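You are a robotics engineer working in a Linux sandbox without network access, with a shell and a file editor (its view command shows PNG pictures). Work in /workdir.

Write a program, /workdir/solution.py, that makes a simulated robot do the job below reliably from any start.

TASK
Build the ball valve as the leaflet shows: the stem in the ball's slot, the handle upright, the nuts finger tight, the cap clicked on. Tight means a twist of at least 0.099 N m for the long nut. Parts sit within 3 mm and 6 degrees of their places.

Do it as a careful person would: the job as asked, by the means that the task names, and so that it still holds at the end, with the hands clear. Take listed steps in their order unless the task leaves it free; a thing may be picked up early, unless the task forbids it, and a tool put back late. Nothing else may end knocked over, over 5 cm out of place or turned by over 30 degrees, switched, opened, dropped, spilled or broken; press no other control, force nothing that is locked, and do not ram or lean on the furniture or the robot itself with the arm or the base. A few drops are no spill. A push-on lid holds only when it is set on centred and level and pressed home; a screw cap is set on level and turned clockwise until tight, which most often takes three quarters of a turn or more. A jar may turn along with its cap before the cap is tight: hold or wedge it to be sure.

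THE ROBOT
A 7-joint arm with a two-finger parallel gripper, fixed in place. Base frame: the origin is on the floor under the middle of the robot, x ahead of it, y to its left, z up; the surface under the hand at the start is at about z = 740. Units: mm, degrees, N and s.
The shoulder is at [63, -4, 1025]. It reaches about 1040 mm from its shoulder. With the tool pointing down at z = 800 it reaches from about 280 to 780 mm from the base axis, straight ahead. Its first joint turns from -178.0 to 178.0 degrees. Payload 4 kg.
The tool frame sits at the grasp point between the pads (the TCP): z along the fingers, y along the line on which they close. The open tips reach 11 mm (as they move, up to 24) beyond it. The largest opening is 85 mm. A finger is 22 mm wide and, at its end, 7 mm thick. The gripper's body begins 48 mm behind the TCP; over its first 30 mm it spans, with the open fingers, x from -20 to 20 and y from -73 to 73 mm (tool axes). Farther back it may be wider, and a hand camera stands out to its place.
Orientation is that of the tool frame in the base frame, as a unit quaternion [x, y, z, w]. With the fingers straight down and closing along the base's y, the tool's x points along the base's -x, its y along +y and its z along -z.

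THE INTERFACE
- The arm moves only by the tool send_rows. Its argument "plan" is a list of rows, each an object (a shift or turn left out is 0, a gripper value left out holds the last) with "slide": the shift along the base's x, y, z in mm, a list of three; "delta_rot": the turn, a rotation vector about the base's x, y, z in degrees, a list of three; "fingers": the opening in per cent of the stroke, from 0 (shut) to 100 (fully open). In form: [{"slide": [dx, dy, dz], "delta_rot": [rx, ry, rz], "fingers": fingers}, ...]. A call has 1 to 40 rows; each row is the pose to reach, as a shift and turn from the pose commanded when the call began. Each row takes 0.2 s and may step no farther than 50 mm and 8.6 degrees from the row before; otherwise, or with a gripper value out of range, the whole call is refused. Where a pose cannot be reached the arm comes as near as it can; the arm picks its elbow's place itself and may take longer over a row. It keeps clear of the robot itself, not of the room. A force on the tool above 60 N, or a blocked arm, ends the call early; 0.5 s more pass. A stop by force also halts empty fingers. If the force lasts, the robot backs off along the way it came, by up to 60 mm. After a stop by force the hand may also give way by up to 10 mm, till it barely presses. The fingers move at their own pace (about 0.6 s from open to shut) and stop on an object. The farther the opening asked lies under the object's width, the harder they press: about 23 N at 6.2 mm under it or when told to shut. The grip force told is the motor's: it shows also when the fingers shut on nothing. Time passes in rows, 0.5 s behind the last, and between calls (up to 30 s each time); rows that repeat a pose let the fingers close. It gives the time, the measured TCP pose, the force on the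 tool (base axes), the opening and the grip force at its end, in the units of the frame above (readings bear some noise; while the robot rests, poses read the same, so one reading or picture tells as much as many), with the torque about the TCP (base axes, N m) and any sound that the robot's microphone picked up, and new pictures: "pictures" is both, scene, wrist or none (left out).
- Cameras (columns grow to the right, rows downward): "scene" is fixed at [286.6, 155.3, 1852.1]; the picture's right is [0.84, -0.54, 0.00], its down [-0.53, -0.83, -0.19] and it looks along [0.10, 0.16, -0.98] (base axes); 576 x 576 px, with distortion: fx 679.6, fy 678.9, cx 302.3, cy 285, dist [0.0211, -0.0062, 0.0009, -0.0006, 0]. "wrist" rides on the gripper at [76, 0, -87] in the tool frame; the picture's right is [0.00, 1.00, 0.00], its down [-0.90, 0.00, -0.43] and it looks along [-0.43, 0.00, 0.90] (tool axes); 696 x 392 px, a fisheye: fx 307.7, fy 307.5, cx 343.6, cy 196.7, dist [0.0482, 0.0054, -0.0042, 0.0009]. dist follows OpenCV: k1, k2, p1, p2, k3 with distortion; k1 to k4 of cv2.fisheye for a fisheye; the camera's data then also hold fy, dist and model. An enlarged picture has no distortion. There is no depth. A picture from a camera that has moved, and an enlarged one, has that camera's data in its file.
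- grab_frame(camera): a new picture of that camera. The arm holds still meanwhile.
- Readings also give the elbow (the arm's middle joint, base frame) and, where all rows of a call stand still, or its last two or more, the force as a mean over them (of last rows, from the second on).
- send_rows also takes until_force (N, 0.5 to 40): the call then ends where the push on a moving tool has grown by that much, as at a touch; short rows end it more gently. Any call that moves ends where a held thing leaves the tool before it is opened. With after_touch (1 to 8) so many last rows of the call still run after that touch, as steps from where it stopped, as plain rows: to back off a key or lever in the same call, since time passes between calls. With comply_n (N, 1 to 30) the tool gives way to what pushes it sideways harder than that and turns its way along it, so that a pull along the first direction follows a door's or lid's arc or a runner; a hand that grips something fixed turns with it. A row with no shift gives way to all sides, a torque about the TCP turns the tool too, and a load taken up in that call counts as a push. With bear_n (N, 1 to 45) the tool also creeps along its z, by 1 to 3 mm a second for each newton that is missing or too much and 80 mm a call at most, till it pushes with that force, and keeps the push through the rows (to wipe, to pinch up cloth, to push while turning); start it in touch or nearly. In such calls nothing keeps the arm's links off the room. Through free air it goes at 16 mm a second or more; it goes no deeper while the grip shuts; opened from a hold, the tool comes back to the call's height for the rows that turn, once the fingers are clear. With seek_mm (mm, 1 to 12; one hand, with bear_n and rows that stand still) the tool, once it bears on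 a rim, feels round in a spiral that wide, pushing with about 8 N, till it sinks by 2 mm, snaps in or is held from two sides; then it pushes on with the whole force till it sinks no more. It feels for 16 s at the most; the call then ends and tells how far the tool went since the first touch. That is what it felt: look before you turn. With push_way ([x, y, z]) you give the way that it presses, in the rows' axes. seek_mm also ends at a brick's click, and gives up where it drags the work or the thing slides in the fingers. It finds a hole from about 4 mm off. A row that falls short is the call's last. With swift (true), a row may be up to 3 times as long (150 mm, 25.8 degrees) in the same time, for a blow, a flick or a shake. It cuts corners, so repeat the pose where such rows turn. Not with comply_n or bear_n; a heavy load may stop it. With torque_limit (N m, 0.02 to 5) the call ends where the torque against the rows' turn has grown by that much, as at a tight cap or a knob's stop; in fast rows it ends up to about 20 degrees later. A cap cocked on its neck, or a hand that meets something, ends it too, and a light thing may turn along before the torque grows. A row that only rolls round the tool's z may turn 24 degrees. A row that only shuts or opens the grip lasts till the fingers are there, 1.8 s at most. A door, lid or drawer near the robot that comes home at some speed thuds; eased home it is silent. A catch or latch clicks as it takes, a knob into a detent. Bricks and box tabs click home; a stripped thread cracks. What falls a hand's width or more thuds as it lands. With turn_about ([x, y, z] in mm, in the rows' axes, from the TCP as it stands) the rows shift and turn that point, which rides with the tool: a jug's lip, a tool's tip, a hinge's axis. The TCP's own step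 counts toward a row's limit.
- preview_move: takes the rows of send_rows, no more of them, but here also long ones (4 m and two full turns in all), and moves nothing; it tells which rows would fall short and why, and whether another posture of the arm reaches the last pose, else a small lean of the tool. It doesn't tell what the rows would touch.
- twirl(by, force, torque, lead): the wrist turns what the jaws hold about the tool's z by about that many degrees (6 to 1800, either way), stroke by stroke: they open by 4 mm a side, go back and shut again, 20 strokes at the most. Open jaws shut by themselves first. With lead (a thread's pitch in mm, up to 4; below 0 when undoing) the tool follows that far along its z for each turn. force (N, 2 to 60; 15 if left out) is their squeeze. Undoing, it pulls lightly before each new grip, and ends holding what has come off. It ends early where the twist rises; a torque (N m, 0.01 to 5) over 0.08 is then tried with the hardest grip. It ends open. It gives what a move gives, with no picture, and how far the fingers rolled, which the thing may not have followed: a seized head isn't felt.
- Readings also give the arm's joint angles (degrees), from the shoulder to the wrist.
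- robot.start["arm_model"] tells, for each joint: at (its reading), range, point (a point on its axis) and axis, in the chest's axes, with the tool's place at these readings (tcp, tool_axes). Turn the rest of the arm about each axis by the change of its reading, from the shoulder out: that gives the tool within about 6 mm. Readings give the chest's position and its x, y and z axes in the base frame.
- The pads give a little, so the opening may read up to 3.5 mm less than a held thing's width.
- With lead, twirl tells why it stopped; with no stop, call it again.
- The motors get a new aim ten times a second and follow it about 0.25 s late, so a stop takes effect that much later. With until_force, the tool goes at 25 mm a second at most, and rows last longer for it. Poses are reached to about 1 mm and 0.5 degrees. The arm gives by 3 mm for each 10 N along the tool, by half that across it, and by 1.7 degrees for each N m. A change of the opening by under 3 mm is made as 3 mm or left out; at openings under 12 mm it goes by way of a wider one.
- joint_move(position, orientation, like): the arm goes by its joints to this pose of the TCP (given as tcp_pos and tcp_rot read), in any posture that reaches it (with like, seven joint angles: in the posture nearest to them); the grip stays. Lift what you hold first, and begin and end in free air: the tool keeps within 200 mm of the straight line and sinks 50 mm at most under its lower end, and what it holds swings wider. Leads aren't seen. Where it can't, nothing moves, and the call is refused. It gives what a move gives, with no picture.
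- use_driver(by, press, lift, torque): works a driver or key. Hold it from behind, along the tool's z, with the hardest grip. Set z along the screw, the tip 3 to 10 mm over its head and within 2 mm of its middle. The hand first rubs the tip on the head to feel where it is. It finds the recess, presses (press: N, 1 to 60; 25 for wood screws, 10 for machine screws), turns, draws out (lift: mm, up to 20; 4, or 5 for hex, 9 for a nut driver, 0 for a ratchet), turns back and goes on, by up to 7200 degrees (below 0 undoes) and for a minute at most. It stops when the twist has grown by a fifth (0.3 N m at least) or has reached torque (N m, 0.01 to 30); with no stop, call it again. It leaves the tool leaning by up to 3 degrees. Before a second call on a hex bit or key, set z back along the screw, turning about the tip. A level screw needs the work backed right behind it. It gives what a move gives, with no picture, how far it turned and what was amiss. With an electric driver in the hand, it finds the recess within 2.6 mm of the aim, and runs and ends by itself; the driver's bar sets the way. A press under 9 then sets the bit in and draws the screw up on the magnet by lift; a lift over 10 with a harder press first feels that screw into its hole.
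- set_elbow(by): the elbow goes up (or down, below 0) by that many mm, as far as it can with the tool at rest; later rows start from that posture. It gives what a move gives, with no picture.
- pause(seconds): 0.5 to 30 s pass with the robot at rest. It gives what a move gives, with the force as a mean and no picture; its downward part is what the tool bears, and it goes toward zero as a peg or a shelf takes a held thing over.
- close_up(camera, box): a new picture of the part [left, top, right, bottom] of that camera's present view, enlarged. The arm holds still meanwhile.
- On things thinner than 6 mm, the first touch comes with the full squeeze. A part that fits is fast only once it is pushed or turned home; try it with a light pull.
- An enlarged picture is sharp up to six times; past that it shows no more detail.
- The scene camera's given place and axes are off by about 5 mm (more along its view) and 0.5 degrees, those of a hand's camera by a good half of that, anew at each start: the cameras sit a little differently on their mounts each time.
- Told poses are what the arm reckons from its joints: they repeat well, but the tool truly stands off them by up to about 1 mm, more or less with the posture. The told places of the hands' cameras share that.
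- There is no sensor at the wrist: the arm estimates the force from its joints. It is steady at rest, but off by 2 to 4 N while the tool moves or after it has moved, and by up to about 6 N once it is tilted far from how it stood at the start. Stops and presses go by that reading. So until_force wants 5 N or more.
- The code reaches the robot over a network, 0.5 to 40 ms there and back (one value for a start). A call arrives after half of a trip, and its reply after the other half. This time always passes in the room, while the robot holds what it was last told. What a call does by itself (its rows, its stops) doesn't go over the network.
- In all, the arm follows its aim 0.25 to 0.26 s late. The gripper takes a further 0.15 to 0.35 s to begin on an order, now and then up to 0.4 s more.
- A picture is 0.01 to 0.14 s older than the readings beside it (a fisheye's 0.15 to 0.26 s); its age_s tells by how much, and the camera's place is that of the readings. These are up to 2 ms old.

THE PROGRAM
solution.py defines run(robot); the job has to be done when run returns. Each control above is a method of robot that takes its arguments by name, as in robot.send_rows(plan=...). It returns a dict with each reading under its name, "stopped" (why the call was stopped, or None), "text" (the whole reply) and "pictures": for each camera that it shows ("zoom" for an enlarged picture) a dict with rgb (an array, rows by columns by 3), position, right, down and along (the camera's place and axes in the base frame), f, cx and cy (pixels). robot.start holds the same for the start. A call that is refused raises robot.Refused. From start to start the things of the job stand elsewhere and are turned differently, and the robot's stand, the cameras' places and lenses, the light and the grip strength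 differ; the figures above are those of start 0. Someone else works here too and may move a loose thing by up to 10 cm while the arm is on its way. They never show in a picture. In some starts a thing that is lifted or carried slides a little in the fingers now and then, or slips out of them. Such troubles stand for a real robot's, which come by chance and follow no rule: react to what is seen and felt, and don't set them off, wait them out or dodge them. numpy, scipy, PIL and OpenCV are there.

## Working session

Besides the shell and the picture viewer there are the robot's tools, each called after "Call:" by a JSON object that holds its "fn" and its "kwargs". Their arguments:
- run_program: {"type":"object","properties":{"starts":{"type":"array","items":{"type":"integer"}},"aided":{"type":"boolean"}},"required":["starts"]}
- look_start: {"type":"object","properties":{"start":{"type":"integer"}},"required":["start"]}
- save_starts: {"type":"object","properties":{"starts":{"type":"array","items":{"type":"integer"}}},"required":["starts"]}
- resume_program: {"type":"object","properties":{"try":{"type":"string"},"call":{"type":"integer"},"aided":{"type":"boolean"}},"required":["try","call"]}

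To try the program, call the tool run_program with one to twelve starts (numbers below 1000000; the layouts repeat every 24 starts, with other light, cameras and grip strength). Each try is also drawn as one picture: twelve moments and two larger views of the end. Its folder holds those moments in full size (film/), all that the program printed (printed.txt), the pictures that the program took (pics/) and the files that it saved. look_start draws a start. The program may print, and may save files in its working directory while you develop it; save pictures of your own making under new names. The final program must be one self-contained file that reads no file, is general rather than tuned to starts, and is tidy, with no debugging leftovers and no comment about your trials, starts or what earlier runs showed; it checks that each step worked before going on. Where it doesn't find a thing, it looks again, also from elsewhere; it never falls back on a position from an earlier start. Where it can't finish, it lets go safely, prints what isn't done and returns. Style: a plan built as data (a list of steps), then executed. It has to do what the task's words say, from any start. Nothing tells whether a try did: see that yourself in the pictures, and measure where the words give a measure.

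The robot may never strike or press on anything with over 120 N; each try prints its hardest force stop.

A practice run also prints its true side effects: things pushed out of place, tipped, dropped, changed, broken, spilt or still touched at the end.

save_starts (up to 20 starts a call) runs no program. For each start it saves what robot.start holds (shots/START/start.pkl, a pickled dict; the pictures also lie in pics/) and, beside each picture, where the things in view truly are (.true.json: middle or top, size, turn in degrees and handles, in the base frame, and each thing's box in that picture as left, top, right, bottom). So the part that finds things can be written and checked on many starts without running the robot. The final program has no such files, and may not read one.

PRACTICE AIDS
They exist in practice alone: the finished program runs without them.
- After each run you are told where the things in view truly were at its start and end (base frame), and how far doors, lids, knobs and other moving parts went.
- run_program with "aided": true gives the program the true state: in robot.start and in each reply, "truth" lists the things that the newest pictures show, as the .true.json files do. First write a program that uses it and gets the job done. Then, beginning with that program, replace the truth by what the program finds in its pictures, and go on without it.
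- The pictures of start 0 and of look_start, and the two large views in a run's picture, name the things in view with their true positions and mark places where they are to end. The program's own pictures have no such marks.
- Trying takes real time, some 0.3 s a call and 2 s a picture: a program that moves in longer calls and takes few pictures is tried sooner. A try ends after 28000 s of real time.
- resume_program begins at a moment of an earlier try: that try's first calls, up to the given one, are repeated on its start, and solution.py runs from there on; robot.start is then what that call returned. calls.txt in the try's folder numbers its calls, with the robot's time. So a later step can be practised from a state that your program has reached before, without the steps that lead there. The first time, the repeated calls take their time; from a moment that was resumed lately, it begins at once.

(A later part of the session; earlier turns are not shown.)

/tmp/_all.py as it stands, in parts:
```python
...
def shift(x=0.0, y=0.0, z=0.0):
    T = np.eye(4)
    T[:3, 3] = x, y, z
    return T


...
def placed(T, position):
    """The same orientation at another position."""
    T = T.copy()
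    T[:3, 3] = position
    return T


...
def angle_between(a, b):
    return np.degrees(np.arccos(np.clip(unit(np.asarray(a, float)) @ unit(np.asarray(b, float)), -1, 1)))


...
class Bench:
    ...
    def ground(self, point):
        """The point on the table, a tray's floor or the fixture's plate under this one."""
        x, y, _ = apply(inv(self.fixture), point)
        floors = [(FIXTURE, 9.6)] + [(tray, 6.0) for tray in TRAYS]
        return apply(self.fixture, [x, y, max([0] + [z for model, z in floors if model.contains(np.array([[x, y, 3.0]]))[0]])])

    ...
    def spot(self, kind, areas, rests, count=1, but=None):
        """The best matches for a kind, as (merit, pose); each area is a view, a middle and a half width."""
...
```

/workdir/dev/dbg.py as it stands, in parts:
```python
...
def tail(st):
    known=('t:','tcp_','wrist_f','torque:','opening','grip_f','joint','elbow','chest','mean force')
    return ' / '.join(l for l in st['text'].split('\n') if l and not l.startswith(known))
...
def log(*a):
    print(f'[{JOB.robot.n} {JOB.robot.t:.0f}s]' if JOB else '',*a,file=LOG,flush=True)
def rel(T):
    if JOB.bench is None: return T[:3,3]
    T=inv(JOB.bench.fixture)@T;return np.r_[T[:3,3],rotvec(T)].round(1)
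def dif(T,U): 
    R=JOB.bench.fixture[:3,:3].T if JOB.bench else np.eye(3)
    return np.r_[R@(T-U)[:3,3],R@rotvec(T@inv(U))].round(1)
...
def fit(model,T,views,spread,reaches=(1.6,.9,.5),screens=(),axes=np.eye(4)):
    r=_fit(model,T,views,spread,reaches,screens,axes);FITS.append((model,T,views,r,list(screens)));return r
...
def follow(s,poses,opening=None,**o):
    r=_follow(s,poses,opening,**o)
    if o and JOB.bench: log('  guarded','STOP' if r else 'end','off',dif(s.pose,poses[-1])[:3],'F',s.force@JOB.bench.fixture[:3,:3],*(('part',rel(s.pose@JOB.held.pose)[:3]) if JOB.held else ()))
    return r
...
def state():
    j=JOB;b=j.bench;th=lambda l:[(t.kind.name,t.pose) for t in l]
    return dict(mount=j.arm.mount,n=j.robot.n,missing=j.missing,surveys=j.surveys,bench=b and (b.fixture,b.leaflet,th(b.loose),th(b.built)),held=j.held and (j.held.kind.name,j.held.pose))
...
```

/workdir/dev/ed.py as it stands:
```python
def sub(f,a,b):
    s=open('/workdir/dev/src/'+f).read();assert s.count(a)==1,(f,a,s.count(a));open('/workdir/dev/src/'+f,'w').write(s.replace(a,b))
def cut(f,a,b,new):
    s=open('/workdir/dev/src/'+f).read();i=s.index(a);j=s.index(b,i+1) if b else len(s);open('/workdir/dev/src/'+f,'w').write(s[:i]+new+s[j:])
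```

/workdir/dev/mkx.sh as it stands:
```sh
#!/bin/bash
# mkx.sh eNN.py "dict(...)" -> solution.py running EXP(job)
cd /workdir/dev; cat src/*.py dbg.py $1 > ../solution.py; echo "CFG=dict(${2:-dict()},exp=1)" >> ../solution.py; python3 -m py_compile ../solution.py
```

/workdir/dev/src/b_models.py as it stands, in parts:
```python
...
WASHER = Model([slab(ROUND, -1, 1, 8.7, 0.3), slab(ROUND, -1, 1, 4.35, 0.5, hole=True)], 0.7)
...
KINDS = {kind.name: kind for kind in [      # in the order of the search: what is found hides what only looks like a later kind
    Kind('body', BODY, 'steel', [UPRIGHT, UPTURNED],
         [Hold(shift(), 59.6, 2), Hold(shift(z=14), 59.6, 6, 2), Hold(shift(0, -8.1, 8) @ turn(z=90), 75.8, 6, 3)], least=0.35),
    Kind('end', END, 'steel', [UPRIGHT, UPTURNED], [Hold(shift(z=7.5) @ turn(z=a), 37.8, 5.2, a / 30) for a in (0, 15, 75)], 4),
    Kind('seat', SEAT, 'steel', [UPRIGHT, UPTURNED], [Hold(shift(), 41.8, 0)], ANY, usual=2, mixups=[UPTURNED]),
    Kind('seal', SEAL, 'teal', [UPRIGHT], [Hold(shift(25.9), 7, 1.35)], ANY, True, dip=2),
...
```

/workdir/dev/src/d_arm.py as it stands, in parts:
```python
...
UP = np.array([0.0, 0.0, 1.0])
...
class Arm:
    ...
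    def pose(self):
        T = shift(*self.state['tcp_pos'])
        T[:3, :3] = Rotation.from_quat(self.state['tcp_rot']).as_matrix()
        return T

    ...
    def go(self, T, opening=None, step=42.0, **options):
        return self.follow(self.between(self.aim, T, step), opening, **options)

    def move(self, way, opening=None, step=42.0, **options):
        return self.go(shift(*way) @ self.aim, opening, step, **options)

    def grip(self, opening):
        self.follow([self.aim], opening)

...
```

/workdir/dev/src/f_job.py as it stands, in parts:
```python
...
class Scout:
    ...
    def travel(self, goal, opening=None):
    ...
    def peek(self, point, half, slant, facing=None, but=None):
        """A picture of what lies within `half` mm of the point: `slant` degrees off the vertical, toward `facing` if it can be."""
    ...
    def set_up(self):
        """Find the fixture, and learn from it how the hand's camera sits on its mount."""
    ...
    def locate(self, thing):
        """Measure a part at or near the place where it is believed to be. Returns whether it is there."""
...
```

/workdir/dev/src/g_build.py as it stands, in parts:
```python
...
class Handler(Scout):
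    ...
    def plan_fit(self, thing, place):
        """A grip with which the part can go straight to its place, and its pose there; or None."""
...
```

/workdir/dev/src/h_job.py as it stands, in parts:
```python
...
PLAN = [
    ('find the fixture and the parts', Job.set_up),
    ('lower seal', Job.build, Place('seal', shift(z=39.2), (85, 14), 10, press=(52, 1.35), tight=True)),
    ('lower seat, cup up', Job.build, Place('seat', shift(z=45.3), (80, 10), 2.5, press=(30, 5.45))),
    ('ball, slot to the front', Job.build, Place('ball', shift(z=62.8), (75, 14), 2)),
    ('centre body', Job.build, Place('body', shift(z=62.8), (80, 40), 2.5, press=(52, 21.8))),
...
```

```bash
cd /workdir; grep -B3 -A2 -E "! send_rows.*(force|N )" runs/025_start14/log.txt runs/024_start1/log.txt runs/024_start2/log.txt -h | cut -c1-260; echo; grep -h "!" runs/025_start*/log.txt | cut -d']' -f2- | sed 's/row [0-9]*/row/' | cut -c1-150| sort | uniq -c
```

```text
[70 104s]  spot washer [0.82] 0cpu s010
[73 108s]  measure washer 0.73 [239.7  16.5   7.   -0.    0.1  47.3] fits [0.74, 0.5, 0.49, 0.49, 0.51, 0.48, 0.49, 0.73] true-est [-0.98  0.69 -0.51] tilt 0 yaw 15 0cpu s011
[73 108s]  plan_fit w17.4 o27.4 pick yaw 117 tilt 0 roll -50 -> [-29.   29.   97.7] yaw 120 tilt -0 roll -71 1cpu
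[76 114s]    ! send_rows heard: thud / stops so far: 1, the hardest at 111 N / stopped in row 1: the force on the tool passed its limit at 111 N (the readings are from after the stop); the commanded pose is now the measured one J 
[77 115s]    ! send_rows stops so far: 1, the hardest at 111 N / stopped in row 2: the held thing left the tool; the commanded pose is now the measured one J 
[78 117s]    ! send_rows stops so far: 1, the hardest at 111 N J 
[78 117s] TRY 1 (0,) tilt 0 z-0.9 op22.1 g0.1 | z1.6 op0.0 g23.1 | LIFT z9.9 op0.0 g25.8 | op0.0 fail
[79 118s]    ! send_rows stops so far: 1, the hardest at 111 N J 
[80 119s]    ! send_rows stops so far: 1, the hardest at 111 N J 
[81 120s]    ! send_rows stops so far: 1, the hardest at 111 N J 
[82 122s]    ! send_rows stops so far: 1, the hardest at 111 N J 
[83 123s]    ! pause stops so far: 1, the hardest at 111 N J 
[84 123s]  spot washer [0.8] 0cpu s012
[85 126s]    ! send_rows stops so far: 1, the hardest at 111 N J 
[86 127s]    ! pause stops so far: 1, the hardest at 111 N J 
[87 127s]  measure washer 0.71 [245.5   6.6   7.   -0.    0.1  42.1] fits [0.72, 0.51, 0.5, 0.48, 0.51, 0.48, 0.49, 0.71] true-est [-1.06  0.72 -0.51] tilt 0 yaw 25 0cpu s013
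[87 127s]  plan_fit w17.4 o27.4 pick yaw 122 tilt 0 roll -44 -> [-29.   29.   97.7] yaw 120 tilt -0 roll -71 1cpu
[88 130s]    ! send_rows stops so far: 1, the hardest at 111 N J 
[89 132s]    ! send_rows stops so far: 1, the hardest at 111 N J 
[90 133s]    ! send_rows stops so far: 1, the hardest at 111 N J 
[91 134s]    ! send_rows stops so far: 1, the hardest at 111 N / stopped in row 3: the held thing left the tool; the commanded pose is now the measured one J 
[92 136s]    ! send_rows stops so far: 1, the hardest at 111 N J 
[92 136s] TRY 4 (0,) tilt 0 z-0.8 op22.3 g0.3 | z1.4 op0.0 g23.1 | LIFT z14.9 op0.0 g26.8 | op0.0 fail
[93 137s]    ! send_rows stops so far: 1, the hardest at 111 N J 
[94 138s]    ! send_rows stops so far: 1, the hardest at 111 N J 
[95 139s]    ! send_rows stops so far: 1, the hardest at 111 N J 
[96 141s]    ! send_rows stops so far: 1, the hardest at 111 N J 
[97 142s]    ! pause stops so far: 1, the hardest at 111 N J 
[98 142s]  spot washer [0.8] 0cpu s014
[99 145s]    ! send_rows stops so far: 1, the hardest at 111 N J 
[100 146s]    ! pause stops so far: 1, the hardest at 111 N J 
[101 146s]  measure washer 0.71 [248.4   1.2   7.   -0.    0.1  40.3] fits [0.72, 0.51, 0.5, 0.48, 0.52, 0.5, 0.47, 0.71] true-est [-0.46  1.17 -0.51] tilt 0 yaw 32 0cpu s015
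[101 146s]  plan_fit w17.4 o27.4 pick yaw 120 tilt 0 roll -46 -> [-29.   29.   97.7] yaw 120 tilt -0 roll -71 1cpu
[102 149s]    ! send_rows stops so far: 1, the hardest at 111 N J 
[103 151s]    ! send_rows stops so far: 1, the hardest at 111 N J 
[104 153s]    ! send_rows stops so far: 1, the hardest at 111 N J 
[105 153s]    ! send_rows stops so far: 1, the hardest at 111 N / stopped in row 3: the held thing left the tool; the commanded pose is now the measured one J 
[106 155s]    ! send_rows stops so far: 1, the hardest at 111 N J 
[106 155s] TRY 8 (0,) tilt 0 z-1.0 op22.3 g1.6 | z-0.4 op16.3 g31.3 | LIFT z11.1 op3.6 g1.8 | op0.0 fail
[107 156s]    ! send_rows stops so far: 1, the hardest at 111 N J 
[108 157s]    ! send_rows stops so far: 1, the hardest at 111 N J 
[109 158s]    ! send_rows stops so far: 1, the hardest at 111 N J 
[110 160s]    ! send_rows stops so far: 1, the hardest at 111 N J 
[111 161s]    ! pause stops so far: 1, the hardest at 111 N J 
[112 161s]  spot washer [0.85] 0cpu s016
[113 164s]    ! send_rows stops so far: 1, the hardest at 111 N J 
[114 165s]    ! pause stops so far: 1, the hardest at 111 N J 
[115 165s]  measure washer 0.73 [241.6  14.9   7.   -0.    0.1  47.1] fits [0.75, 0.51, 0.52, 0.5, 0.52, 0.48, 0.5, 0.73] true-est [-0.07  0.91 -0.51] tilt 0 yaw 31 0cpu s017
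[115 165s]  plan_fit w17.4 o27.4 pick yaw 117 tilt 0 roll -50 -> [-29.   29.   97.7] yaw 120 tilt -0 roll -71 1cpu
[116 168s]    ! send_rows stops so far: 1, the hardest at 111 N J 
[117 170s]    ! send_rows stops so far: 1, the hardest at 111 N J 
[118 171s]    ! send_rows stops so far: 1, the hardest at 111 N J 
[119 173s]    ! send_rows stops so far: 1, the hardest at 111 N J 
[120 174s]    ! send_rows stops so far: 1, the hardest at 111 N J 
[121 175s]    ! send_rows stops so far: 1, the hardest at 111 N J 
[121 175s] TRY 1 (19.3, 16.2) tilt 0 z-0.8 op21.6 g0.0 | z-0.7 op18.8 g0.6 | z-0.7 op16.3 g0.8 | LIFT z19.4 op16.3 g1.3 | op16.3 fail
[122 178s]    ! send_rows stops so far: 1, the hardest at 111 N J 
[123 178s]    ! send_rows stops so far: 1, the hardest at 111 N J 
[124 179s]    ! send_rows stops so far: 1, the hardest at 111 N J 
[125 182s]    ! send_rows stops so far: 1, the hardest at 111 N J 
[126 183s]    ! pause stops so far: 1, the hardest at 111 N J 
[127 183s]  spot washer [0.82] 0cpu s018
[128 186s]    ! send_rows stops so far: 1, the hardest at 111 N J 
[129 187s]    ! pause stops so far: 1, the hardest at 111 N J 
[130 187s]  measure washer 0.73 [241.6  14.8   7.   -0.    0.1  45.3] fits [0.73, 0.5, 0.5, 0.49, 0.51, 0.48, 0.5, 0.74] true-est [-0.06  0.95 -0.51] tilt 0 yaw 27 0cpu s019
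[130 187s]  plan_fit w17.4 o27.4 pick yaw 115 tilt 0 roll -52 -> [-29.   29.   97.7] yaw 120 tilt -0 roll -71 1cpu
[131 190s]    ! send_rows stops so far: 1, the hardest at 111 N J 
[132 192s]    ! send_rows stops so far: 1, the hardest at 111 N J 
[133 193s]    ! send_rows stops so far: 1, the hardest at 111 N J 
[134 194s]    ! send_rows stops so far: 1, the hardest at 111 N J 
[135 195s]    ! send_rows stops so far: 1, the hardest at 111 N J 
[136 196s]    ! send_rows stops so far: 1, the hardest at 111 N J 
[136 196s] TRY 4 (19.3, 16.2) tilt 0 z-1.0 op22.1 g0.1 | z-0.7 op16.8 g1.4 | z-0.7 op16.8 g1.4 | LIFT z19.2 op16.8 g1.4 | op16.8 fail
[137 197s]    ! send_rows stops so far: 1, the hardest at 111 N J 
[138 198s]    ! send_rows stops so far: 1, the hardest at 111 N J 
[139 199s]    ! send_rows stops so far: 1, the hardest at 111 N J 
[140 202s]    ! send_rows stops so far: 1, the hardest at 111 N J 
[141 203s]    ! pause stops so far: 1, the hardest at 111 N J 
[142 203s]  spot washer [0.82] 0cpu s020
[143 206s]    ! send_rows stops so far: 1, the hardest at 111 N J 
[144 207s]    ! pause stops so far: 1, the hardest at 111 N J 
[145 207s]  measure washer 0.72 [241.1  14.6   7.   -0.    0.1  44.1] fits [0.73, 0.5, 0.5, 0.49, 0.51, 0.48, 0.49, 0.72] true-est [-0.18  0.43 -0.51] tilt 0 yaw 26 0cpu s021
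[145 207s]  plan_fit w17.4 o27.4 pick yaw 124 tilt 0 roll -43 -> [-29.   29.   97.7] yaw 120 tilt -0 roll -71 1cpu
[146 211s]    ! send_rows stops so far: 1, the hardest at 111 N J 
[147 212s]    ! send_rows stops so far: 1, the hardest at 111 N J 
[148 214s]    ! send_rows stops so far: 1, the hardest at 111 N J 
[149 216s]    ! send_rows stops so far: 1, the hardest at 111 N J 
[150 217s]    ! send_rows stops so far: 1, the hardest at 111 N J 
[151 218s]    ! send_rows stops so far: 1, the hardest at 111 N J 
[151 218s] TRY 8 (19.3, 16.2) tilt 0 z-1.0 op22.8 g0.8 | z-0.9 op19.9 g0.1 | z-0.8 op16.8 g1.8 | LIFT z20.2 op16.8 g1.8 | op16.8 fail
[152 221s]    ! send_rows stops so far: 1, the hardest at 111 N J 
[153 222s]    ! send_rows stops so far: 1, the hardest at 111 N J 
[154 222s]    ! send_rows stops so far: 1, the hardest at 111 N J 
[155 225s]    ! send_rows stops so far: 1, the hardest at 111 N J 
[156 226s]    ! pause stops so far: 1, the hardest at 111 N J 
[157 226s]  spot washer [0.82] 0cpu s022
[158 228s]    ! send_rows stops so far: 1, the hardest at 111 N J 
[159 230s]    ! pause stops so far: 1, the hardest at 111 N J 
[160 230s]  measure washer 0.74 [240.6  14.6   7.   -0.    0.1  43.2] fits [0.75, 0.5, 0.5, 0.49, 0.51, 0.48, 0.49, 0.74] true-est [-0.46  1.17 -0.51] tilt 0 yaw 34 0cpu s023
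[160 230s]  plan_fit w17.4 o27.4 pick yaw 123 tilt 0 roll -44 -> [-29.   29.   97.7] yaw 120 tilt -0 roll -71 1cpu
[161 233s]    ! send_rows stops so far: 1, the hardest at 111 N J 
[162 235s]    ! send_rows stops so far: 1, the hardest at 111 N J 
[163 236s]    ! send_rows stops so far: 1, the hardest at 111 N J 
[164 237s]    ! send_rows stops so far: 1, the hardest at 111 N J 
[165 239s]    ! send_rows stops so far: 1, the hardest at 111 N J 
[166 240s]    ! send_rows stops so far: 1, the hardest at 111 N J 
[166 240s] TRY 1 (18, 14.5) tilt 0 z-1.0 op22.1 g0.0 | z-0.8 op16.3 g2.0 | z-0.8 op16.3 g17.8 | LIFT z18.7 op16.3 g17.6 | op16.3 OK
[167 241s]    ! send_rows stops so far: 1, the hardest at 111 N J 
[168 242s]    ! send_rows stops so far: 1, the hardest at 111 N J 
[169 243s]    ! send_rows stops so far: 1, the hardest at 111 N J 
[170 245s]    ! send_rows stops so far: 1, the hardest at 111 N J 
[171 247s]    ! pause stops so far: 1, the hardest at 111 N J 
[172 247s]  spot washer [0.82] 0cpu s024
[173 249s]    ! send_rows stops so far: 1, the hardest at 111 N J 
[174 250s]    ! pause stops so far: 1, the hardest at 111 N J 
[175 250s]  measure washer 0.7 [240.6  14.    7.   -0.    0.1  48. ] fits [0.74, 0.5, 0.5, 0.5, 0.51, 0.48, 0.49, 0.71] true-est [-1.17  1.1  -0.51] tilt 0 yaw 33 0cpu s025
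[175 250s]  plan_fit w17.4 o27.4 pick yaw 118 tilt 0 roll -49 -> [-29.   29.   97.7] yaw 120 tilt -0 roll -71 1cpu
[176 253s]    ! send_rows stops so far: 1, the hardest at 111 N J 
[177 255s]    ! send_rows stops so far: 1, the hardest at 111 N J 
[178 256s]    ! send_rows stops so far: 1, the hardest at 111 N J 
[179 257s]    ! send_rows stops so far: 1, the hardest at 111 N J 
[180 258s]    ! send_rows stops so far: 1, the hardest at 111 N J 
[181 260s]    ! send_rows stops so far: 1, the hardest at 111 N J 
[181 260s] TRY 4 (18, 14.5) tilt 0 z-0.7 op21.6 g0.1 | z-0.8 op16.8 g2.6 | z-0.8 op16.3 g17.6 | LIFT z18.5 op16.3 g18.6 | op16.3 OK
[182 261s]    ! send_rows stops so far: 1, the hardest at 111 N J 
[183 262s]    ! send_rows stops so far: 1, the hardest at 111 N J 
[184 263s]    ! send_rows stops so far: 1, the hardest at 111 N J 
[185 266s]    ! send_rows stops so far: 1, the hardest at 111 N J 
[186 267s]    ! pause stops so far: 1, the hardest at 111 N J 
[187 267s]  spot washer [0.82] 0cpu s026
[188 269s]    ! send_rows stops so far: 1, the hardest at 111 N J 
[189 270s]    ! pause stops so far: 1, the hardest at 111 N J 
[190 270s]  measure washer 0.7 [240.6  13.3   7.   -0.    0.1  44.5] fits [0.71, 0.5, 0.5, 0.5, 0.51, 0.47, 0.49, 0.7] true-est [-0.42  1.08 -0.51] tilt 0 yaw 28 0cpu s027
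[190 270s]  plan_fit w17.4 o27.4 pick yaw 124 tilt 0 roll -42 -> [-29.   29.   97.7] yaw 120 tilt -0 roll -71 1cpu
[191 274s]    ! send_rows stops so far: 1, the hardest at 111 N J 
[192 276s]    ! send_rows stops so far: 1, the hardest at 111 N J 
[193 277s]    ! send_rows stops so far: 1, the hardest at 111 N J 
[194 278s]    ! send_rows stops so far: 1, the hardest at 111 N J 
[195 279s]    ! send_rows stops so far: 1, the hardest at 111 N J 
[196 280s]    ! send_rows stops so far: 1, the hardest at 111 N J 
[196 280s] TRY 8 (18, 14.5) tilt 0 z-0.9 op23.2 g2.5 | z-0.7 op16.3 g4.8 | z-0.7 op16.3 g18.3 | LIFT z19.6 op16.3 g18.1 | op16.3 OK
[197 282s]    ! send_rows stops so far: 1, the hardest at 111 N J 
[198 284s]    ! send_rows stops so far: 1, the hardest at 111 N J 
[199 285s]    ! send_rows stops so far: 1, the hardest at 111 N J 
[200 287s]    ! send_rows stops so far: 1, the hardest at 111 N J 
[201 288s]    ! pause stops so far: 1, the hardest at 111 N J 
[202 288s]  spot washer [0.82] 0cpu s028
[203 291s]    ! send_rows stops so far: 1, the hardest at 111 N J 
[204 292s]    ! pause stops so far: 1, the hardest at 111 N J 
[205 292s]  measure washer 0.72 [240.5  12.    7.   -0.    0.1  41.7] fits [0.74, 0.49, 0.49, 0.49, 0.51, 0.48, 0.49, 0.72] true-est [-0.33  0.92 -0.51] tilt 0 yaw 34 0cpu s029
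[205 292s]  plan_fit w17.4 o27.4 pick yaw 122 tilt 0 roll -45 -> [-29.   29.   97.7] yaw 120 tilt -0 roll -71 1cpu
[206 295s]    ! send_rows stops so far: 1, the hardest at 111 N J 
[207 297s]    ! send_rows stops so far: 1, the hardest at 111 N J 
[208 298s]    ! send_rows stops so far: 1, the hardest at 111 N J 
[209 299s]    ! send_rows stops so far: 1, the hardest at 111 N J 
[210 300s]    ! send_rows stops so far: 1, the hardest at 111 N / stopped in row 1: the held thing left the tool; the commanded pose is now the measured one J 
[211 301s]    ! send_rows stops so far: 1, the hardest at 111 N J 
[212 303s]    ! send_rows stops so far: 1, the hardest at 111 N J 
[213 305s]    ! send_rows stops so far: 1, the hardest at 111 N J 
[214 306s]    ! send_rows stops so far: 1, the hardest at 111 N J 
[214 306s] TRY 1 (21, 17.8, 14.7, 11.5, 0) tilt 0 z-0.9 op22.3 g0.1 | z-0.9 op22.3 g0.1 | z-0.7 op18.4 g0.8 | z1.7 op14.8 g0.0 | z2.0 op11.5 g0.1 | z1.9 op0.0 g25.2 | LIFT z22.0 op0.0 g24.9 | op0.0 fail
[215 308s]    ! send_rows stops so far: 1, the hardest at 111 N J 
[216 309s]    ! send_rows stops so far: 1, the hardest at 111 N J 
[217 310s]    ! send_rows stops so far: 1, the hardest at 111 N J 
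[218 312s]    ! send_rows stops so far: 1, the hardest at 111 N J 
[219 313s]    ! pause stops so far: 1, the hardest at 111 N J 
[220 313s]  spot washer [0.8] 0cpu s030
[221 316s]    ! send_rows stops so far: 1, the hardest at 111 N J 
[222 317s]    ! pause stops so far: 1, the hardest at 111 N J 
[223 317s]  measure washer 0.71 [245.1   4.7   7.   -0.    0.1  45.6] fits [0.73, 0.5, 0.5, 0.48, 0.5, 0.47, 0.49, 0.71] true-est [-0.63  1.15 -0.51] tilt 0 yaw 32 0cpu s031
[223 317s]  plan_fit w17.4 o27.4 pick yaw 116 tilt 0 roll -51 -> [-29.   29.   97.7] yaw 120 tilt -0 roll -71 1cpu
[224 320s]    ! send_rows stops so far: 1, the hardest at 111 N J 
[225 322s]    ! send_rows stops so far: 1, the hardest at 111 N J 
[226 322s]    ! send_rows stops so far: 1, the hardest at 111 N J 
[227 324s]    ! send_rows stops so far: 1, the hardest at 111 N J 
[228 324s]    ! send_rows stops so far: 1, the hardest at 111 N J 
[229 325s]    ! send_rows stops so far: 1, the hardest at 111 N J 
[230 327s]    ! send_rows stops so far: 1, the hardest at 111 N / stopped in row 1: the held thing left the tool; the commanded pose is now the measured one J 
[231 328s]    ! send_rows stops so far: 1, the hardest at 111 N / stopped in row 1: the held thing left the tool; the commanded pose is now the measured one J 
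[232 329s]    ! send_rows stops so far: 1, the hardest at 111 N J 
[232 329s] TRY 4 (21, 17.8, 14.7, 11.5, 0) tilt 0 z-0.8 op21.6 g0.1 | z-0.8 op22.1 g0.0 | z-0.6 op16.8 g2.4 | z-0.6 op16.3 g18.3 | z-0.6 op16.3 g18.4 | z1.7 op0.0 g26.6 | LIFT z8.1 op0.0 g26.3 | op0.0 fail
[233 330s]    ! send_rows stops so far: 1, the hardest at 111 N J 
< truncated lines 183-406 >
...he hardest at 111 N J 
[433 616s]    ! send_rows stops so far: 2, the hardest at 111 N J 
[434 617s]    ! send_rows stops so far: 2, the hardest at 111 N J 
[435 618s]    ! send_rows stops so far: 2, the hardest at 111 N / stopped in row 3: the held thing left the tool; the commanded pose is now the measured one J 
[436 620s]    ! send_rows stops so far: 2, the hardest at 111 N J 
[436 620s] TRY 8 (21, 17.8, 14.7, 11.5, 0) tilt 0 z-0.9 op22.8 g1.9 | z-0.6 op20.8 g0.4 | z-1.4 op27.6 g0.3 | z-0.6 op17.6 g17.9 | z-0.5 op17.6 g29.5 | z-0.5 op17.6 g29.7 | LIFT z8.2 op7.2 g0.0 | op0.0 fail
[437 620s]    ! send_rows stops so far: 2, the hardest at 111 N J 
[438 622s]    ! send_rows stops so far: 2, the hardest at 111 N J 
[439 622s]    ! send_rows stops so far: 2, the hardest at 111 N J 
--
[399 575s]  measure washer 0.68 [147.3  25.9   7.    0.    0.   45.8] fits [0.69, 0.52, 0.52, 0.51, 0.5, 0.49, 0.5, 0.68] true-est [-1.18  0.6  -1.26] tilt 0 yaw 24 1cpu s069
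[399 575s]  plan_fit w17.4 o27.4 pick yaw 146 tilt 0 roll -18 -> [-29.   29.   97.7] yaw -170 tilt 0 roll 8 2cpu
[404 584s]   guarded end off [0.  0.3 0.3] F [ 0.49  1.06 -1.2 ]
[405 585s]    ! send_rows stops so far: 1, the hardest at 60 N / stopped in row 1: the force on the tool passed its limit at 60 N (the readings are from after the stop); the commanded pose is now the measured one J 
[406 586s]    ! send_rows stops so far: 1, the hardest at 60 N J 
[407 587s]    ! send_rows stops so far: 1, the hardest at 60 N J 
[407 587s] pick SETBACK the fingers closed to 0 mm, and not on the washer [0.74] s070
[407 587s] SETBACK the fingers closed to 0 mm, and not on the washer
[407 587s] == retry 9 washer 1
[408 589s]    ! send_rows stops so far: 1, the hardest at 60 N J 
[409 590s]    ! pause stops so far: 1, the hardest at 60 N J 
[410 590s]  spot washer [0.81] 0cpu s071
[411 592s]    ! send_rows stops so far: 1, the hardest at 60 N J 
[412 593s]    ! pause stops so far: 1, the hardest at 60 N J 
[413 593s]  measure washer 0.69 [149.6  26.1   7.    0.    0.   46.7] fits [0.71, 0.5, 0.51, 0.5, 0.5, 0.49, 0.5, 0.7] true-est [-1.42  1.18 -1.26] tilt 0 yaw 7 1cpu s072
[413 593s]  plan_fit w17.4 o27.4 pick yaw 147 tilt 0 roll -17 -> [-29.   29.   97.7] yaw -170 tilt 0 roll 8 2cpu
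[414 597s]    ! send_rows stops so far: 1, the hardest at 60 N J 
[415 598s]    ! pause stops so far: 1, the hardest at 60 N J 
[417 599s]    ! send_rows stops so far: 1, the hardest at 60 N J 
[418 601s]    ! send_rows stops so far: 1, the hardest at 60 N J 
[418 601s]   guarded end off [-0.3  0.1  0. ] F [ 0.92 -0.92 -0.9 ]
[419 602s]    ! send_rows stops so far: 1, the hardest at 60 N J 
[420 603s]    ! send_rows stops so far: 1, the hardest at 60 N J 
[420 603s]  pick 0.73 moved [-0.1  0.1  0.  -0.   0.   0. ] op 16.3 carry [-0.07  0.   -1.28] s073
[421 606s]    ! send_rows stops so far: 1, the hardest at 60 N J 
[422 607s]    ! pause stops so far: 1, the hardest at 60 N J 
[423 607s]  line_up firm 0.62 [-0.3  0.7 -0.   0.  -0.  -0. ] slid 0.71 [ 1.2  0.9 -2.2 -0.1  0.1 -0. ] onto 0.69 [-0.1  0.3 -0.   0. ] op 16.3 s074
[424 608s]    ! send_rows stops so far: 1, the hardest at 60 N J 
[425 610s]    ! send_rows stops so far: 1, the hardest at 60 N J 
[425 610s]   guarded end off [-0.1  0.1 -0.3] F [ 1.48  0.78 -1.2 ] part [-29.1  29.4  98.6]
[426 611s]    ! send_rows stops so far: 1, the hardest at 60 N J 
[427 613s]    ! send_rows stops so far: 1, the hardest at 60 N J 
[428 614s]    ! send_rows stops so far: 1, the hardest at 60 N J 
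[429 616s]    ! pause stops so far: 1, the hardest at 60 N J 
[430 616s]  inspect True [0.68, 0.68, 0.15] coat [0.78 0.35] [-0.  -0.   0.2 -0.1  0.4 -0. ] true-est [-0.92  0.72 -0.85] tilt 0 yaw 55 s075
[430 616s] == 10 washer 2
[431 619s]    ! send_rows stops so far: 1, the hardest at 60 N J 
[432 620s]    ! pause stops so far: 1, the hardest at 60 N J 
[433 620s]  spot washer [0.82] 0cpu s076
[434 622s]    ! send_rows stops so far: 1, the hardest at 60 N J 
[435 623s]    ! pause stops so far: 1, the hardest at 60 N J 
[436 623s]  measure washer 0.72 [225.8  40.3   7.    0.    0.   44.9] fits [0.74, 0.5, 0.5, 0.5, 0.51, 0.48, 0.5, 0.73] true-est [-1.29  1.25 -1.31] tilt 0 yaw -4 1cpu s077
[436 623s]  plan_fit w17.4 o27.4 pick yaw -135 tilt 0 roll 67 -> [29.  29.  97.7] yaw 150 tilt -0 roll -26 2cpu
[437 628s]    ! send_rows stops so far: 1, the hardest at 60 N J 
[438 629s]    ! pause stops so far: 1, the hardest at 60 N J 
[440 630s]    ! send_rows stops so far: 1, the hardest at 60 N J 
[441 632s]    ! send_rows stops so far: 1, the hardest at 60 N J 
[441 632s]   guarded end off [ 0.1  0.1 -0. ] F [ 1.27  0.14 -0.2 ]
[442 634s]    ! send_rows stops so far: 1, the hardest at 60 N J 
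[443 635s]    ! send_rows stops so far: 1, the hardest at 60 N J 
[444 636s]    ! send_rows stops so far: 1, the hardest at 60 N J 
[444 636s] pick SETBACK the fingers closed to 0 mm, and not on the washer [0.74] s078
[444 636s] SETBACK the fingers closed to 0 mm, and not on the washer
[444 636s] == retry 10 washer 2
[445 639s]    ! send_rows stops so far: 1, the hardest at 60 N J 
[446 640s]    ! pause stops so far: 1, the hardest at 60 N J 
[447 640s]  spot washer [0.82] 0cpu s079
[448 642s]    ! send_rows stops so far: 1, the hardest at 60 N J 
[449 643s]    ! pause stops so far: 1, the hardest at 60 N J 
[450 643s]  measure washer 0.71 [225.9  41.1   7.    0.    0.   44. ] fits [0.72, 0.51, 0.5, 0.51, 0.51, 0.48, 0.51, 0.72] true-est [-0.64  1.1  -1.31] tilt 0 yaw 0 1cpu s080
[450 643s]  plan_fit w17.4 o27.4 pick yaw 74 tilt 0 roll -84 -> [29.  29.  97.7] yaw 150 tilt -0 roll -26 1cpu
[451 648s]    ! send_rows stops so far: 1, the hardest at 60 N J 
[452 650s]    ! pause stops so far: 1, the hardest at 60 N J 
[454 650s]    ! send_rows stops so far: 1, the hardest at 60 N J 
[455 653s]    ! send_rows stops so far: 1, the hardest at 60 N J 
[455 653s]   guarded end off [ 0.6 -0.  -0. ] F [ 0.78  0.92 -0.  ]
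[456 655s]    ! send_rows stops so far: 1, the hardest at 60 N / stopped in row 1: the held thing left the tool; the commanded pose is now the measured one J 
[457 656s]    ! send_rows stops so far: 1, the hardest at 60 N J 
[458 657s]    ! send_rows stops so far: 1, the hardest at 60 N J 
[458 657s] pick SETBACK the fingers closed to 0 mm, and not on the washer [0.76] s081
[458 657s] SETBACK the fingers closed to 0 mm, and not on the washer
[458 657s] == retry 10 washer 2
[459 660s]    ! send_rows stops so far: 1, the hardest at 60 N J 
[460 661s]    ! pause stops so far: 1, the hardest at 60 N J 
[461 661s]  spot washer [0.84] 0cpu s082
[462 663s]    ! send_rows stops so far: 1, the hardest at 60 N J 
[463 664s]    ! pause stops so far: 1, the hardest at 60 N J 
[464 664s]  measure washer 0.62 [230.   52.8   7.    0.    0.   44.9] fits [0.74, 0.52, 0.41, 0.51, 0.51, 0.49, 0.49, 0.63] true-est [-1.22  1.46 -1.31] tilt 0 yaw -10 1cpu s083
[464 664s]  plan_fit w17.4 o27.4 pick yaw 95 tilt 0 roll -63 -> [29.  29.  97.7] yaw 150 tilt -0 roll -26 1cpu
[465 669s]    ! send_rows stops so far: 1, the hardest at 60 N J 
[466 670s]    ! pause stops so far: 1, the hardest at 60 N J 
[468 671s]    ! send_rows stops so far: 1, the hardest at 60 N J 
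[469 673s]    ! send_rows stops so far: 1, the hardest at 60 N J 
[469 673s]   guarded end off [ 0.6  0.1 -0. ] F [ 2.97  0.43 -0.2 ]
[470 675s]    ! send_rows stops so far: 1, the hardest at 60 N J 
[471 676s]    ! send_rows stops so far: 1, the hardest at 60 N J 
[472 677s]    ! send_rows stops so far: 1, the hardest at 60 N J 
[472 677s] pick SETBACK the fingers closed to 0 mm, and not on the washer [0.76] s084
[472 677s] SETBACK the fingers closed to 0 mm, and not on the washer
[472 677s] == retry 10 washer 2
[473 680s]    ! send_rows stops so far: 1, the hardest at 60 N J 
[474 681s]    ! pause stops so far: 1, the hardest at 60 N J 
[475 681s]  spot washer [0.81] 0cpu s085
[476 684s]    ! send_rows stops so far: 1, the hardest at 60 N J 
[477 685s]    ! pause stops so far: 1, the hardest at 60 N J 
[478 685s]  measure washer 0.7 [230.5  52.8   7.    0.    0.   45.2] fits [0.73, 0.51, 0.5, 0.5, 0.51, 0.48, 0.5, 0.7] true-est [-0.98  0.77 -1.31] tilt 0 yaw -2 1cpu s086
[478 685s]  plan_fit w17.4 o27.4 pick yaw 95 tilt 0 roll -62 -> [29.  29.  97.7] yaw 150 tilt -0 roll -26 1cpu
[479 689s]    ! send_rows stops so far: 1, the hardest at 60 N J 
[480 690s]    ! pause stops so far: 1, the hardest at 60 N J 
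[482 691s]    ! send_rows stops so far: 1, the hardest at 60 N J 
[483 693s]    ! send_rows stops so far: 1, the hardest at 60 N J 
[483 693s]   guarded end off [0.1 0.6 0.1] F [ 1.2  0.5 -1.4]
[484 695s]    ! send_rows stops so far: 1, the hardest at 60 N J 
[485 696s]    ! send_rows stops so far: 1, the hardest at 60 N J 
[486 697s]    ! send_rows stops so far: 1, the hardest at 60 N J 
[486 697s] pick SETBACK the fingers closed to 0 mm, and not on the washer [0.75] s087
[486 697s] SETBACK the fingers closed to 0 mm, and not on the washer
[486 697s] == retry 10 washer 2
[487 700s]    ! send_rows stops so far: 1, the hardest at 60 N J 
[488 701s]    ! pause stops so far: 1, the hardest at 60 N J 
[489 701s]  spot washer [0.81] 0cpu s088
[490 703s]    ! send_rows stops so far: 1, the hardest at 60 N J 
[491 704s]    ! pause stops so far: 1, the hardest at 60 N J 
[492 704s]  measure washer 0.67 [231.1  43.4   7.    0.    0.   46.7] fits [0.71, 0.5, 0.5, 0.49, 0.51, 0.48, 0.5, 0.68] true-est [-0.86  0.92 -1.31] tilt 0 yaw 6 1cpu s089
[492 704s]  plan_fit w17.4 o27.4 pick yaw 97 tilt 0 roll -60 -> [29.  29.  97.7] yaw 150 tilt -0 roll -26 1cpu
[493 709s]    ! send_rows stops so far: 1, the hardest at 60 N J 
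[494 710s]    ! pause stops so far: 1, the hardest at 60 N J 
[496 710s]    ! send_rows stops so far: 1, the hardest at 60 N J 
[497 713s]    ! send_rows stops so far: 1, the hardest at 60 N J 
[497 713s]   guarded end off [ 0.4  0.7 -0. ] F [ 0.49  0.5  -1.7 ]
[498 714s]    ! send_rows stops so far: 1, the hardest at 60 N J 
[499 716s]    ! send_rows stops so far: 1, the hardest at 60 N J 
[500 717s]    ! send_rows stops so far: 1, the hardest at 60 N J 
[500 717s] pick SETBACK the fingers closed to 0 mm, and not on the washer [0.75] s090
[500 717s] SETBACK the fingers closed to 0 mm, and not on the washer
[500 717s] == retry 10 washer 2
[501 719s]    ! send_rows stops so far: 1, the hardest at 60 N J 
[502 720s]    ! pause stops so far: 1, the hardest at 60 N J 
[503 720s]  spot washer [0.82] 0cpu s091
[504 722s]    ! send_rows stops so far: 1, the hardest at 60 N J 
[505 724s]    ! pause stops so far: 1, the hardest at 60 N J 
[506 724s]  measure washer 0.71 [231.2  42.8   7.    0.    0.   46.2] fits [0.74, 0.5, 0.51, 0.5, 0.51, 0.48, 0.5, 0.72] true-est [-1.03  1.6  -1.31] tilt 0 yaw 7 0cpu s092
[506 724s]  plan_fit w17.4 o27.4 pick yaw 96 tilt 0 roll -61 -> [29.  29.  97.7] yaw 150 tilt -0 roll -26 1cpu
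[507 728s]    ! send_rows stops so far: 1, the hardest at 60 N J 
[508 729s]    ! pause stops so far: 1, the hardest at 60 N J 
[510 730s]    ! send_rows stops so far: 1, the hardest at 60 N J 
[511 732s]    ! send_rows stops so far: 1, the hardest at 60 N J 
[511 732s]   guarded end off [-0.3 -0.5  0.2] F [ 1.41 -0.56 -2.2 ]
[512 734s]    ! send_rows stops so far: 1, the hardest at 60 N J 
[513 735s]    ! send_rows stops so far: 1, the hardest at 60 N J 
[514 736s]    ! send_rows stops so far: 1, the hardest at 60 N J 
[514 736s] pick SETBACK the fingers closed to 0 mm, and not on the washer [0.76] s093
[514 736s] SETBACK the fingers closed to 0 mm, and not on the washer
--
[389 558s]  measure washer 0.73 [195.8  21.2   7.    0.1   0.1  45.2] fits [0.74, 0.5, 0.5, 0.51, 0.48, 0.48, 0.5, 0.74] true-est [-0.93  1.33 -0.75] tilt 0 yaw -12 1cpu s071
[389 558s]  plan_fit w17.4 o27.4 pick yaw 175 tilt 0 roll 11 -> [-29.   29.   97.7] yaw -170 tilt 0 roll 3 2cpu
[394 567s]   guarded end off [-0.1 -0.5  0.5] F [ 1.62 -3.9   3.19]
[395 568s]    ! send_rows stops so far: 1, the hardest at 60 N / stopped in row 1: the force on the tool passed its limit at 60 N (the readings are from after the stop); the commanded pose is now the measured one J 
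[396 569s]    ! send_rows stops so far: 1, the hardest at 60 N J 
[397 570s]    ! send_rows stops so far: 1, the hardest at 60 N J 
[397 570s] pick SETBACK the fingers closed to 0 mm, and not on the washer [0.81] s072
[397 570s] SETBACK the fingers closed to 0 mm, and not on the washer
[397 570s] == retry 9 washer 1
[398 571s]    ! send_rows stops so far: 1, the hardest at 60 N J 
[399 572s]    ! pause stops so far: 1, the hardest at 60 N J 
[400 572s]  spot washer [0.81] 0cpu s073
[401 574s]    ! send_rows stops so far: 1, the hardest at 60 N J 
[402 575s]    ! pause stops so far: 1, the hardest at 60 N J 
[403 575s]  measure washer 0.72 [181.6  22.7   7.    0.1   0.1  44.5] fits [0.74, 0.52, 0.52, 0.5, 0.48, 0.49, 0.51, 0.72] true-est [-0.82  1.27 -0.73] tilt 180 yaw 175 0cpu s074
[403 575s]  plan_fit w17.4 o27.4 pick yaw -175 tilt 0 roll 19 -> [-29.   29.   97.7] yaw -170 tilt 0 roll 3 2cpu
[404 579s]    ! send_rows stops so far: 1, the hardest at 60 N J 
[405 580s]    ! pause stops so far: 1, the hardest at 60 N J 
[407 581s]    ! send_rows stops so far: 1, the hardest at 60 N J 
[408 583s]    ! send_rows stops so far: 1, the hardest at 60 N J 
[408 583s]   guarded end off [0.6 0.2 0.4] F [-0.14 -1.98  3.1 ]
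[409 585s]    ! send_rows stops so far: 1, the hardest at 60 N / stopped in row 1: the held thing left the tool; the commanded pose is now the measured one J 
[410 586s]    ! send_rows stops so far: 1, the hardest at 60 N J 
[411 587s]    ! send_rows stops so far: 1, the hardest at 60 N J 
[411 587s] pick SETBACK the fingers closed to 0 mm, and not on the washer [0.78] s075
[411 587s] SETBACK the fingers closed to 0 mm, and not on the washer

     42     ! pause stops so far: 1, the hardest at 111 N J 
      4     ! pause stops so far: 2, the hardest at 111 N J 
      1     ! send_rows heard: thud / stops so far: 1, the hardest at 111 N / stopped in row: the force on the tool passed its limit at 111 N (the readings ar
      1     ! send_rows out of reach, approached as far as the arm can: row (row 2: joint 4 at its end (1 is at the shoulder); short by 27.0 mm and 0.0 degree
     28     ! send_rows stopped in row: the held thing left the tool; the commanded pose is now the measured one J 
     14     ! send_rows stops so far: 1, the hardest at 111 N / stopped in row: the held thing left the tool; the commanded pose is now the measured one J 
    221     ! send_rows stops so far: 1, the hardest at 111 N J 
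      1     ! send_rows stops so far: 2, the hardest at 111 N / stopped in row: the force on the tool passed its limit at 60 N (the readings are from after th
      3     ! send_rows stops so far: 2, the hardest at 111 N / stopped in row: the held thing left the tool; the commanded pose is now the measured one J 
     32     ! send_rows stops so far: 2, the hardest at 111 N J 
```

```bash
cd /workdir/dev && sed -i "s/'chest','mean force')/'chest','mean force','stops so far')/" dbg.py
cat > e17.py <<'E'
def EXP(job):
    job.missing=Counter(washer=4);job.set_up();arm=job.arm;b=job.bench;kind=KINDS['washer']
    ws=[t for t in b.loose if rel(t.pose)[2]<10]
    ws=[t for t in ws if job.locate(t) and rel(t.pose)[2]<7.5]
    place=PLAN[9][2]
    w=max(ws,key=lambda t:-rel(t.pose)[1]);home=w.pose.copy()
    S=[(d,c) for c in ((17.5,14.2),(17,13.7),(16.3,13.1),(15,),(14,)) for d in (3,5)]
    for d,c in S*4:
        try:
            v=job.peek(w.place,45,0);f=b.spot(kind,[(v,b.ground(w.place),35)],kind.rests,but=w);w.pose=placed(f[0][1],np.r_[f[0][1][:2,3],home[2,3]])
            w.pose,_=fit(WASHER,placed(home,w.place),[v],(2,2,.01,.01,.01,.01))
            g,_=job.plan_fit(w,place)
            if angle_between(g.pose[:3,2],-UP)>3: log('X tilt');break
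            job.travel(g.pose@shift(z=-25),23)
            arm.go(shift(z=-d-.6)@g.pose,step=5)
            z=lambda:f'z{dif(arm.pose,g.pose)[2]} op{arm.opening} g{arm.state["grip_force"]}'
            o=[z()]
            for k in c: arm.grip(k);o.append(z())
            arm.move(UP*(d+20),step=10);o.append('LIFT '+z())
            arm.follow([shift(*b.fixture[:3,0]*x)@arm.aim for x in (40,80,120,80,40,0)*3]);o.append(f'op{arm.opening}')
            ok=15<arm.opening<18 and arm.state['grip_force']>4
            log('TRY',d,c,' | '.join(o),'OK' if ok else 'fail')
            if ok: arm.go(shift(*(home-w.pose)[:3,3]+UP)@g.pose,step=6);w.pose=home.copy()
            arm.grip(24);arm.move(UP*30)
        except (Setback,TypeError,IndexError) as e: log('X',e)
E
./mkx.sh e17.py
```

```text
(no output)
```

Call:
{"fn": "run_program", "kwargs": {"starts": [4,15,14,2]}}

```text
start 4: the program ran to its end; ended at 804 s after 504 calls; force stops 0; side effects: none; picture: runs/026_start4/film.png
truly, at the start (base frame, mm): body seal middle [248.0, 639.0, 755.0], turned -49.0 degrees; body seal middle [191.0, 692.0, 755.0], turned -45.0 degrees; ball seat middle [221.0, 300.0, 746.0], turned -59.0 degrees; ball seat middle [193.0, 568.0, 745.0], turned -73.0 degrees; slotted ball middle [251.0, 409.0, 756.0], turned 147.0 degrees; centre body middle [348.0, 588.0, 763.0], turned 28.0 degrees; upper valve end middle [132.0, 464.0, 755.0], turned -89.0 degrees; stud washer middle [466.0, 368.0, 747.0], turned -26.0 degrees; stud washer middle [502.0, 332.0, 747.0], turned -53.0 degrees; stud washer middle [559.0, 332.0, 755.0], turned -45.0 degrees; stud washer middle [595.0, 296.0, 755.0], turned -48.0 degrees; valve stem middle [366.0, 285.0, 752.0],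 turned -45.0 degrees; gland ring middle [406.0, 252.0, 757.0], turned -45.0 degrees; wing handle middle [443.0, 215.0, 781.0], turned -45.0 degrees; long nut middle [668.0, 256.0, 746.0], turned 31.0 degrees; long nut middle [542.0, 289.0, 752.0], turned 160.0 degrees
truly, at the end (base frame, mm): body seal middle [248.0, 639.0, 755.0], turned -49.0 degrees; body seal middle [191.0, 692.0, 755.0], turned -45.0 degrees; ball seat middle [221.0, 300.0, 746.0], turned -59.0 degrees; ball seat middle [193.0, 568.0, 745.0], turned -73.0 degrees; slotted ball middle [251.0, 409.0, 756.0], turned 147.0 degrees; centre body middle [348.0, 588.0, 763.0], turned 28.0 degrees; upper valve end middle [132.0, 464.0, 755.0], turned -89.0 degrees; stud washer middle [466.0, 368.0, 747.0], turned -26.0 degrees; stud washer middle [509.0, 324.0, 747.0], turned -40.0 degrees; stud washer middle [559.0, 332.0, 755.0], turned -45.0 degrees; stud washer middle [595.0, 296.0, 755.0], turned -48.0 degrees; valve stem middle [366.0, 285.0, 752.0], turned -45.0 degrees; gland ring middle [406.0, 252.0, 757.0], turned -45.0 degrees; wing handle middle [443.0, 215.0, 781.0], turned -45.0 degrees; long nut middle [668.0, 256.0, 746.0], turned 31.0 degrees; long nut middle [609.0, 241.0, 746.0], turned 44.0 degrees

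start 15: the program ran to its end; ended at 868 s after 523 calls; force stops 0; side effects: none; picture: runs/026_start15/film.png
truly, at the start (base frame, mm): body seal middle [353.0, 602.0, 755.0], turned -45.0 degrees; body seal middle [292.0, 655.0, 755.0], turned -44.0 degrees; ball seat middle [316.0, 307.0, 746.0], turned -119.0 degrees; ball seat middle [210.0, 561.0, 745.0], turned -70.0 degrees; slotted ball middle [364.0, 795.0, 756.0], turned -170.0 degrees; centre body middle [305.0, 450.0, 763.0], turned 169.0 degrees; upper valve end middle [124.0, 505.0, 755.0], turned -130.0 degrees; stud washer middle [591.0, 366.0, 755.0], turned -41.0 degrees; stud washer middle [633.0, 258.0, 747.0], turned -41.0 degrees; stud washer middle [608.0, 310.0, 747.0], turned -47.0 degrees; stud washer middle [665.0, 274.0, 747.0], turned -50.0 degrees; valve stem middle [472.0, 250.0, 752.0], turned -45.0 degrees; gland ring middle [512.0, 216.0, 757.0], turned -45.0 degrees; wing handle middle [549.0, 180.0, 781.0], turned -45.0 degrees; long nut middle [488.0, 533.0, 746.0], turned -54.0 degrees; long nut middle [642.0, 146.0, 746.0], turned -56.0 degrees
truly, at the end (base frame, mm): body seal middle [353.0, 602.0, 755.0], turned -45.0 degrees; body seal middle [292.0, 655.0, 755.0], turned -44.0 degrees; ball seat middle [316.0, 307.0, 746.0], turned -119.0 degrees; ball seat middle [210.0, 561.0, 745.0], turned -70.0 degrees; centre body middle [305.0, 450.0, 763.0], turned 169.0 degrees; upper valve end middle [124.0, 505.0, 755.0], turned -130.0 degrees; stud washer middle [591.0, 366.0, 755.0], turned -41.0 degrees; stud washer middle [632.0, 258.0, 747.0], turned -27.0 degrees; stud washer middle [608.0, 310.0, 747.0], turned -47.0 degrees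; stud washer middle [665.0, 274.0, 747.0], turned -50.0 degrees; valve stem middle [472.0, 250.0, 752.0], turned -45.0 degrees; gland ring middle [512.0, 216.0, 757.0], turned -45.0 degrees; wing handle middle [549.0, 180.0, 781.0], turned -45.0 degrees; long nut middle [488.0, 533.0, 746.0], turned -54.0 degrees; long nut middle [642.0, 146.0, 746.0], turned -56.0 degrees; long nut middle [560.0, 498.0, 746.0], turned 61.0 degrees

start 14: the program ran to its end; ended at 396 s after 247 calls; force stops 0; side effects: none; picture: runs/026_start14/film.png
truly, at the start (base frame, mm): body seal middle [353.0, 673.0, 755.0], turned -45.0 degrees; body seal middle [298.0, 728.0, 755.0], turned -45.0 degrees; ball seat middle [355.0, 409.0, 746.0], turned -126.0 degrees; ball seat middle [255.0, 617.0, 745.0], turned -78.0 degrees; slotted ball middle [108.0, 694.0, 756.0], turned 144.0 degrees; centre body middle [250.0, 452.0, 763.0], turned 20.0 degrees; upper valve end middle [159.0, 574.0, 755.0], turned 63.0 degrees; stud washer middle [594.0, 386.0, 747.0], turned -45.0 degrees; stud washer middle [616.0, 348.0, 747.0], turned -30.0 degrees; stud washer middle [654.0, 369.0, 752.0], turned -48.0 degrees; stud washer middle [675.0, 328.0, 747.0], turned -35.0 degrees; valve stem middle [474.0, 321.0, 752.0], turned -45.0 degrees; gland ring middle [512.0, 287.0, 757.0], turned -45.0 degrees; wing handle middle [549.0, 250.0, 781.0], turned -45.0 degrees; long nut middle [613.0, 152.0, 746.0], turned -48.0 degrees; long nut middle [327.0, 312.0, 746.0], turned 145.0 degrees
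truly, at the end (base frame, mm): body seal middle [353.0, 673.0, 755.0], turned -45.0 degrees; body seal middle [298.0, 728.0, 755.0], turned -45.0 degrees; ball seat middle [355.0, 409.0, 746.0], turned -126.0 degrees; ball seat middle [255.0, 617.0, 745.0], turned -78.0 degrees; slotted ball middle [108.0, 694.0, 756.0], turned 144.0 degrees; centre body middle [250.0, 452.0, 763.0], turned 20.0 degrees; upper valve end middle [159.0, 574.0, 755.0], turned 63.0 degrees; stud washer middle [594.0, 386.0, 747.0], turned -45.0 degrees; stud washer middle [693.0, 268.0, 741.0], turned -50.0 degrees; stud washer middle [654.0, 369.0, 752.0], turned -48.0 degrees; stud washer middle [675.0, 328.0, 747.0], turned -35.0 degrees; valve stem middle [474.0, 321.0, 752.0], turned -45.0 degrees; gland ring middle [512.0, 287.0, 757.0], turned -45.0 degrees; wing handle middle [549.0, 250.0, 781.0], turned -45.0 degrees; long nut middle [613.0, 152.0, 746.0], turned -48.0 degrees; long nut middle [327.0, 312.0, 746.0], turned 145.0 degrees

start 2: the program ran to its end; ended at 799 s after 505 calls; force stops 0; side effects: none; picture: runs/026_start2/film.png
truly, at the start (base frame, mm): body seal middle [317.0, 566.0, 755.0], turned -45.0 degrees; body seal middle [262.0, 622.0, 755.0], turned -45.0 degrees; ball seat middle [221.0, 342.0, 746.0], turned -57.0 degrees; ball seat middle [224.0, 555.0, 745.0], turned -70.0 degrees; slotted ball middle [166.0, 673.0, 756.0], turned 64.0 degrees; centre body middle [261.0, 458.0, 763.0], turned -125.0 degrees; upper valve end middle [95.0, 456.0, 755.0], turned -83.0 degrees; stud washer middle [559.0, 332.0, 755.0], turned -45.0 degrees; stud washer middle [535.0, 298.0, 747.0], turned -56.0 degrees; stud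 washer middle [633.0, 243.0, 747.0], turned -46.0 degrees; stud washer middle [602.0, 286.0, 747.0], turned -57.0 degrees; valve stem middle [436.0, 214.0, 752.0], turned -45.0 degrees; gland ring middle [477.0, 181.0, 757.0], turned -45.0 degrees; wing handle middle [513.0, 144.0, 781.0], turned -45.0 degrees; long nut middle [428.0, 527.0, 746.0], turned 164.0 degrees; long nut middle [401.0, 233.0, 750.0], turned 141.0 degrees
truly, at the end (base frame, mm):
```

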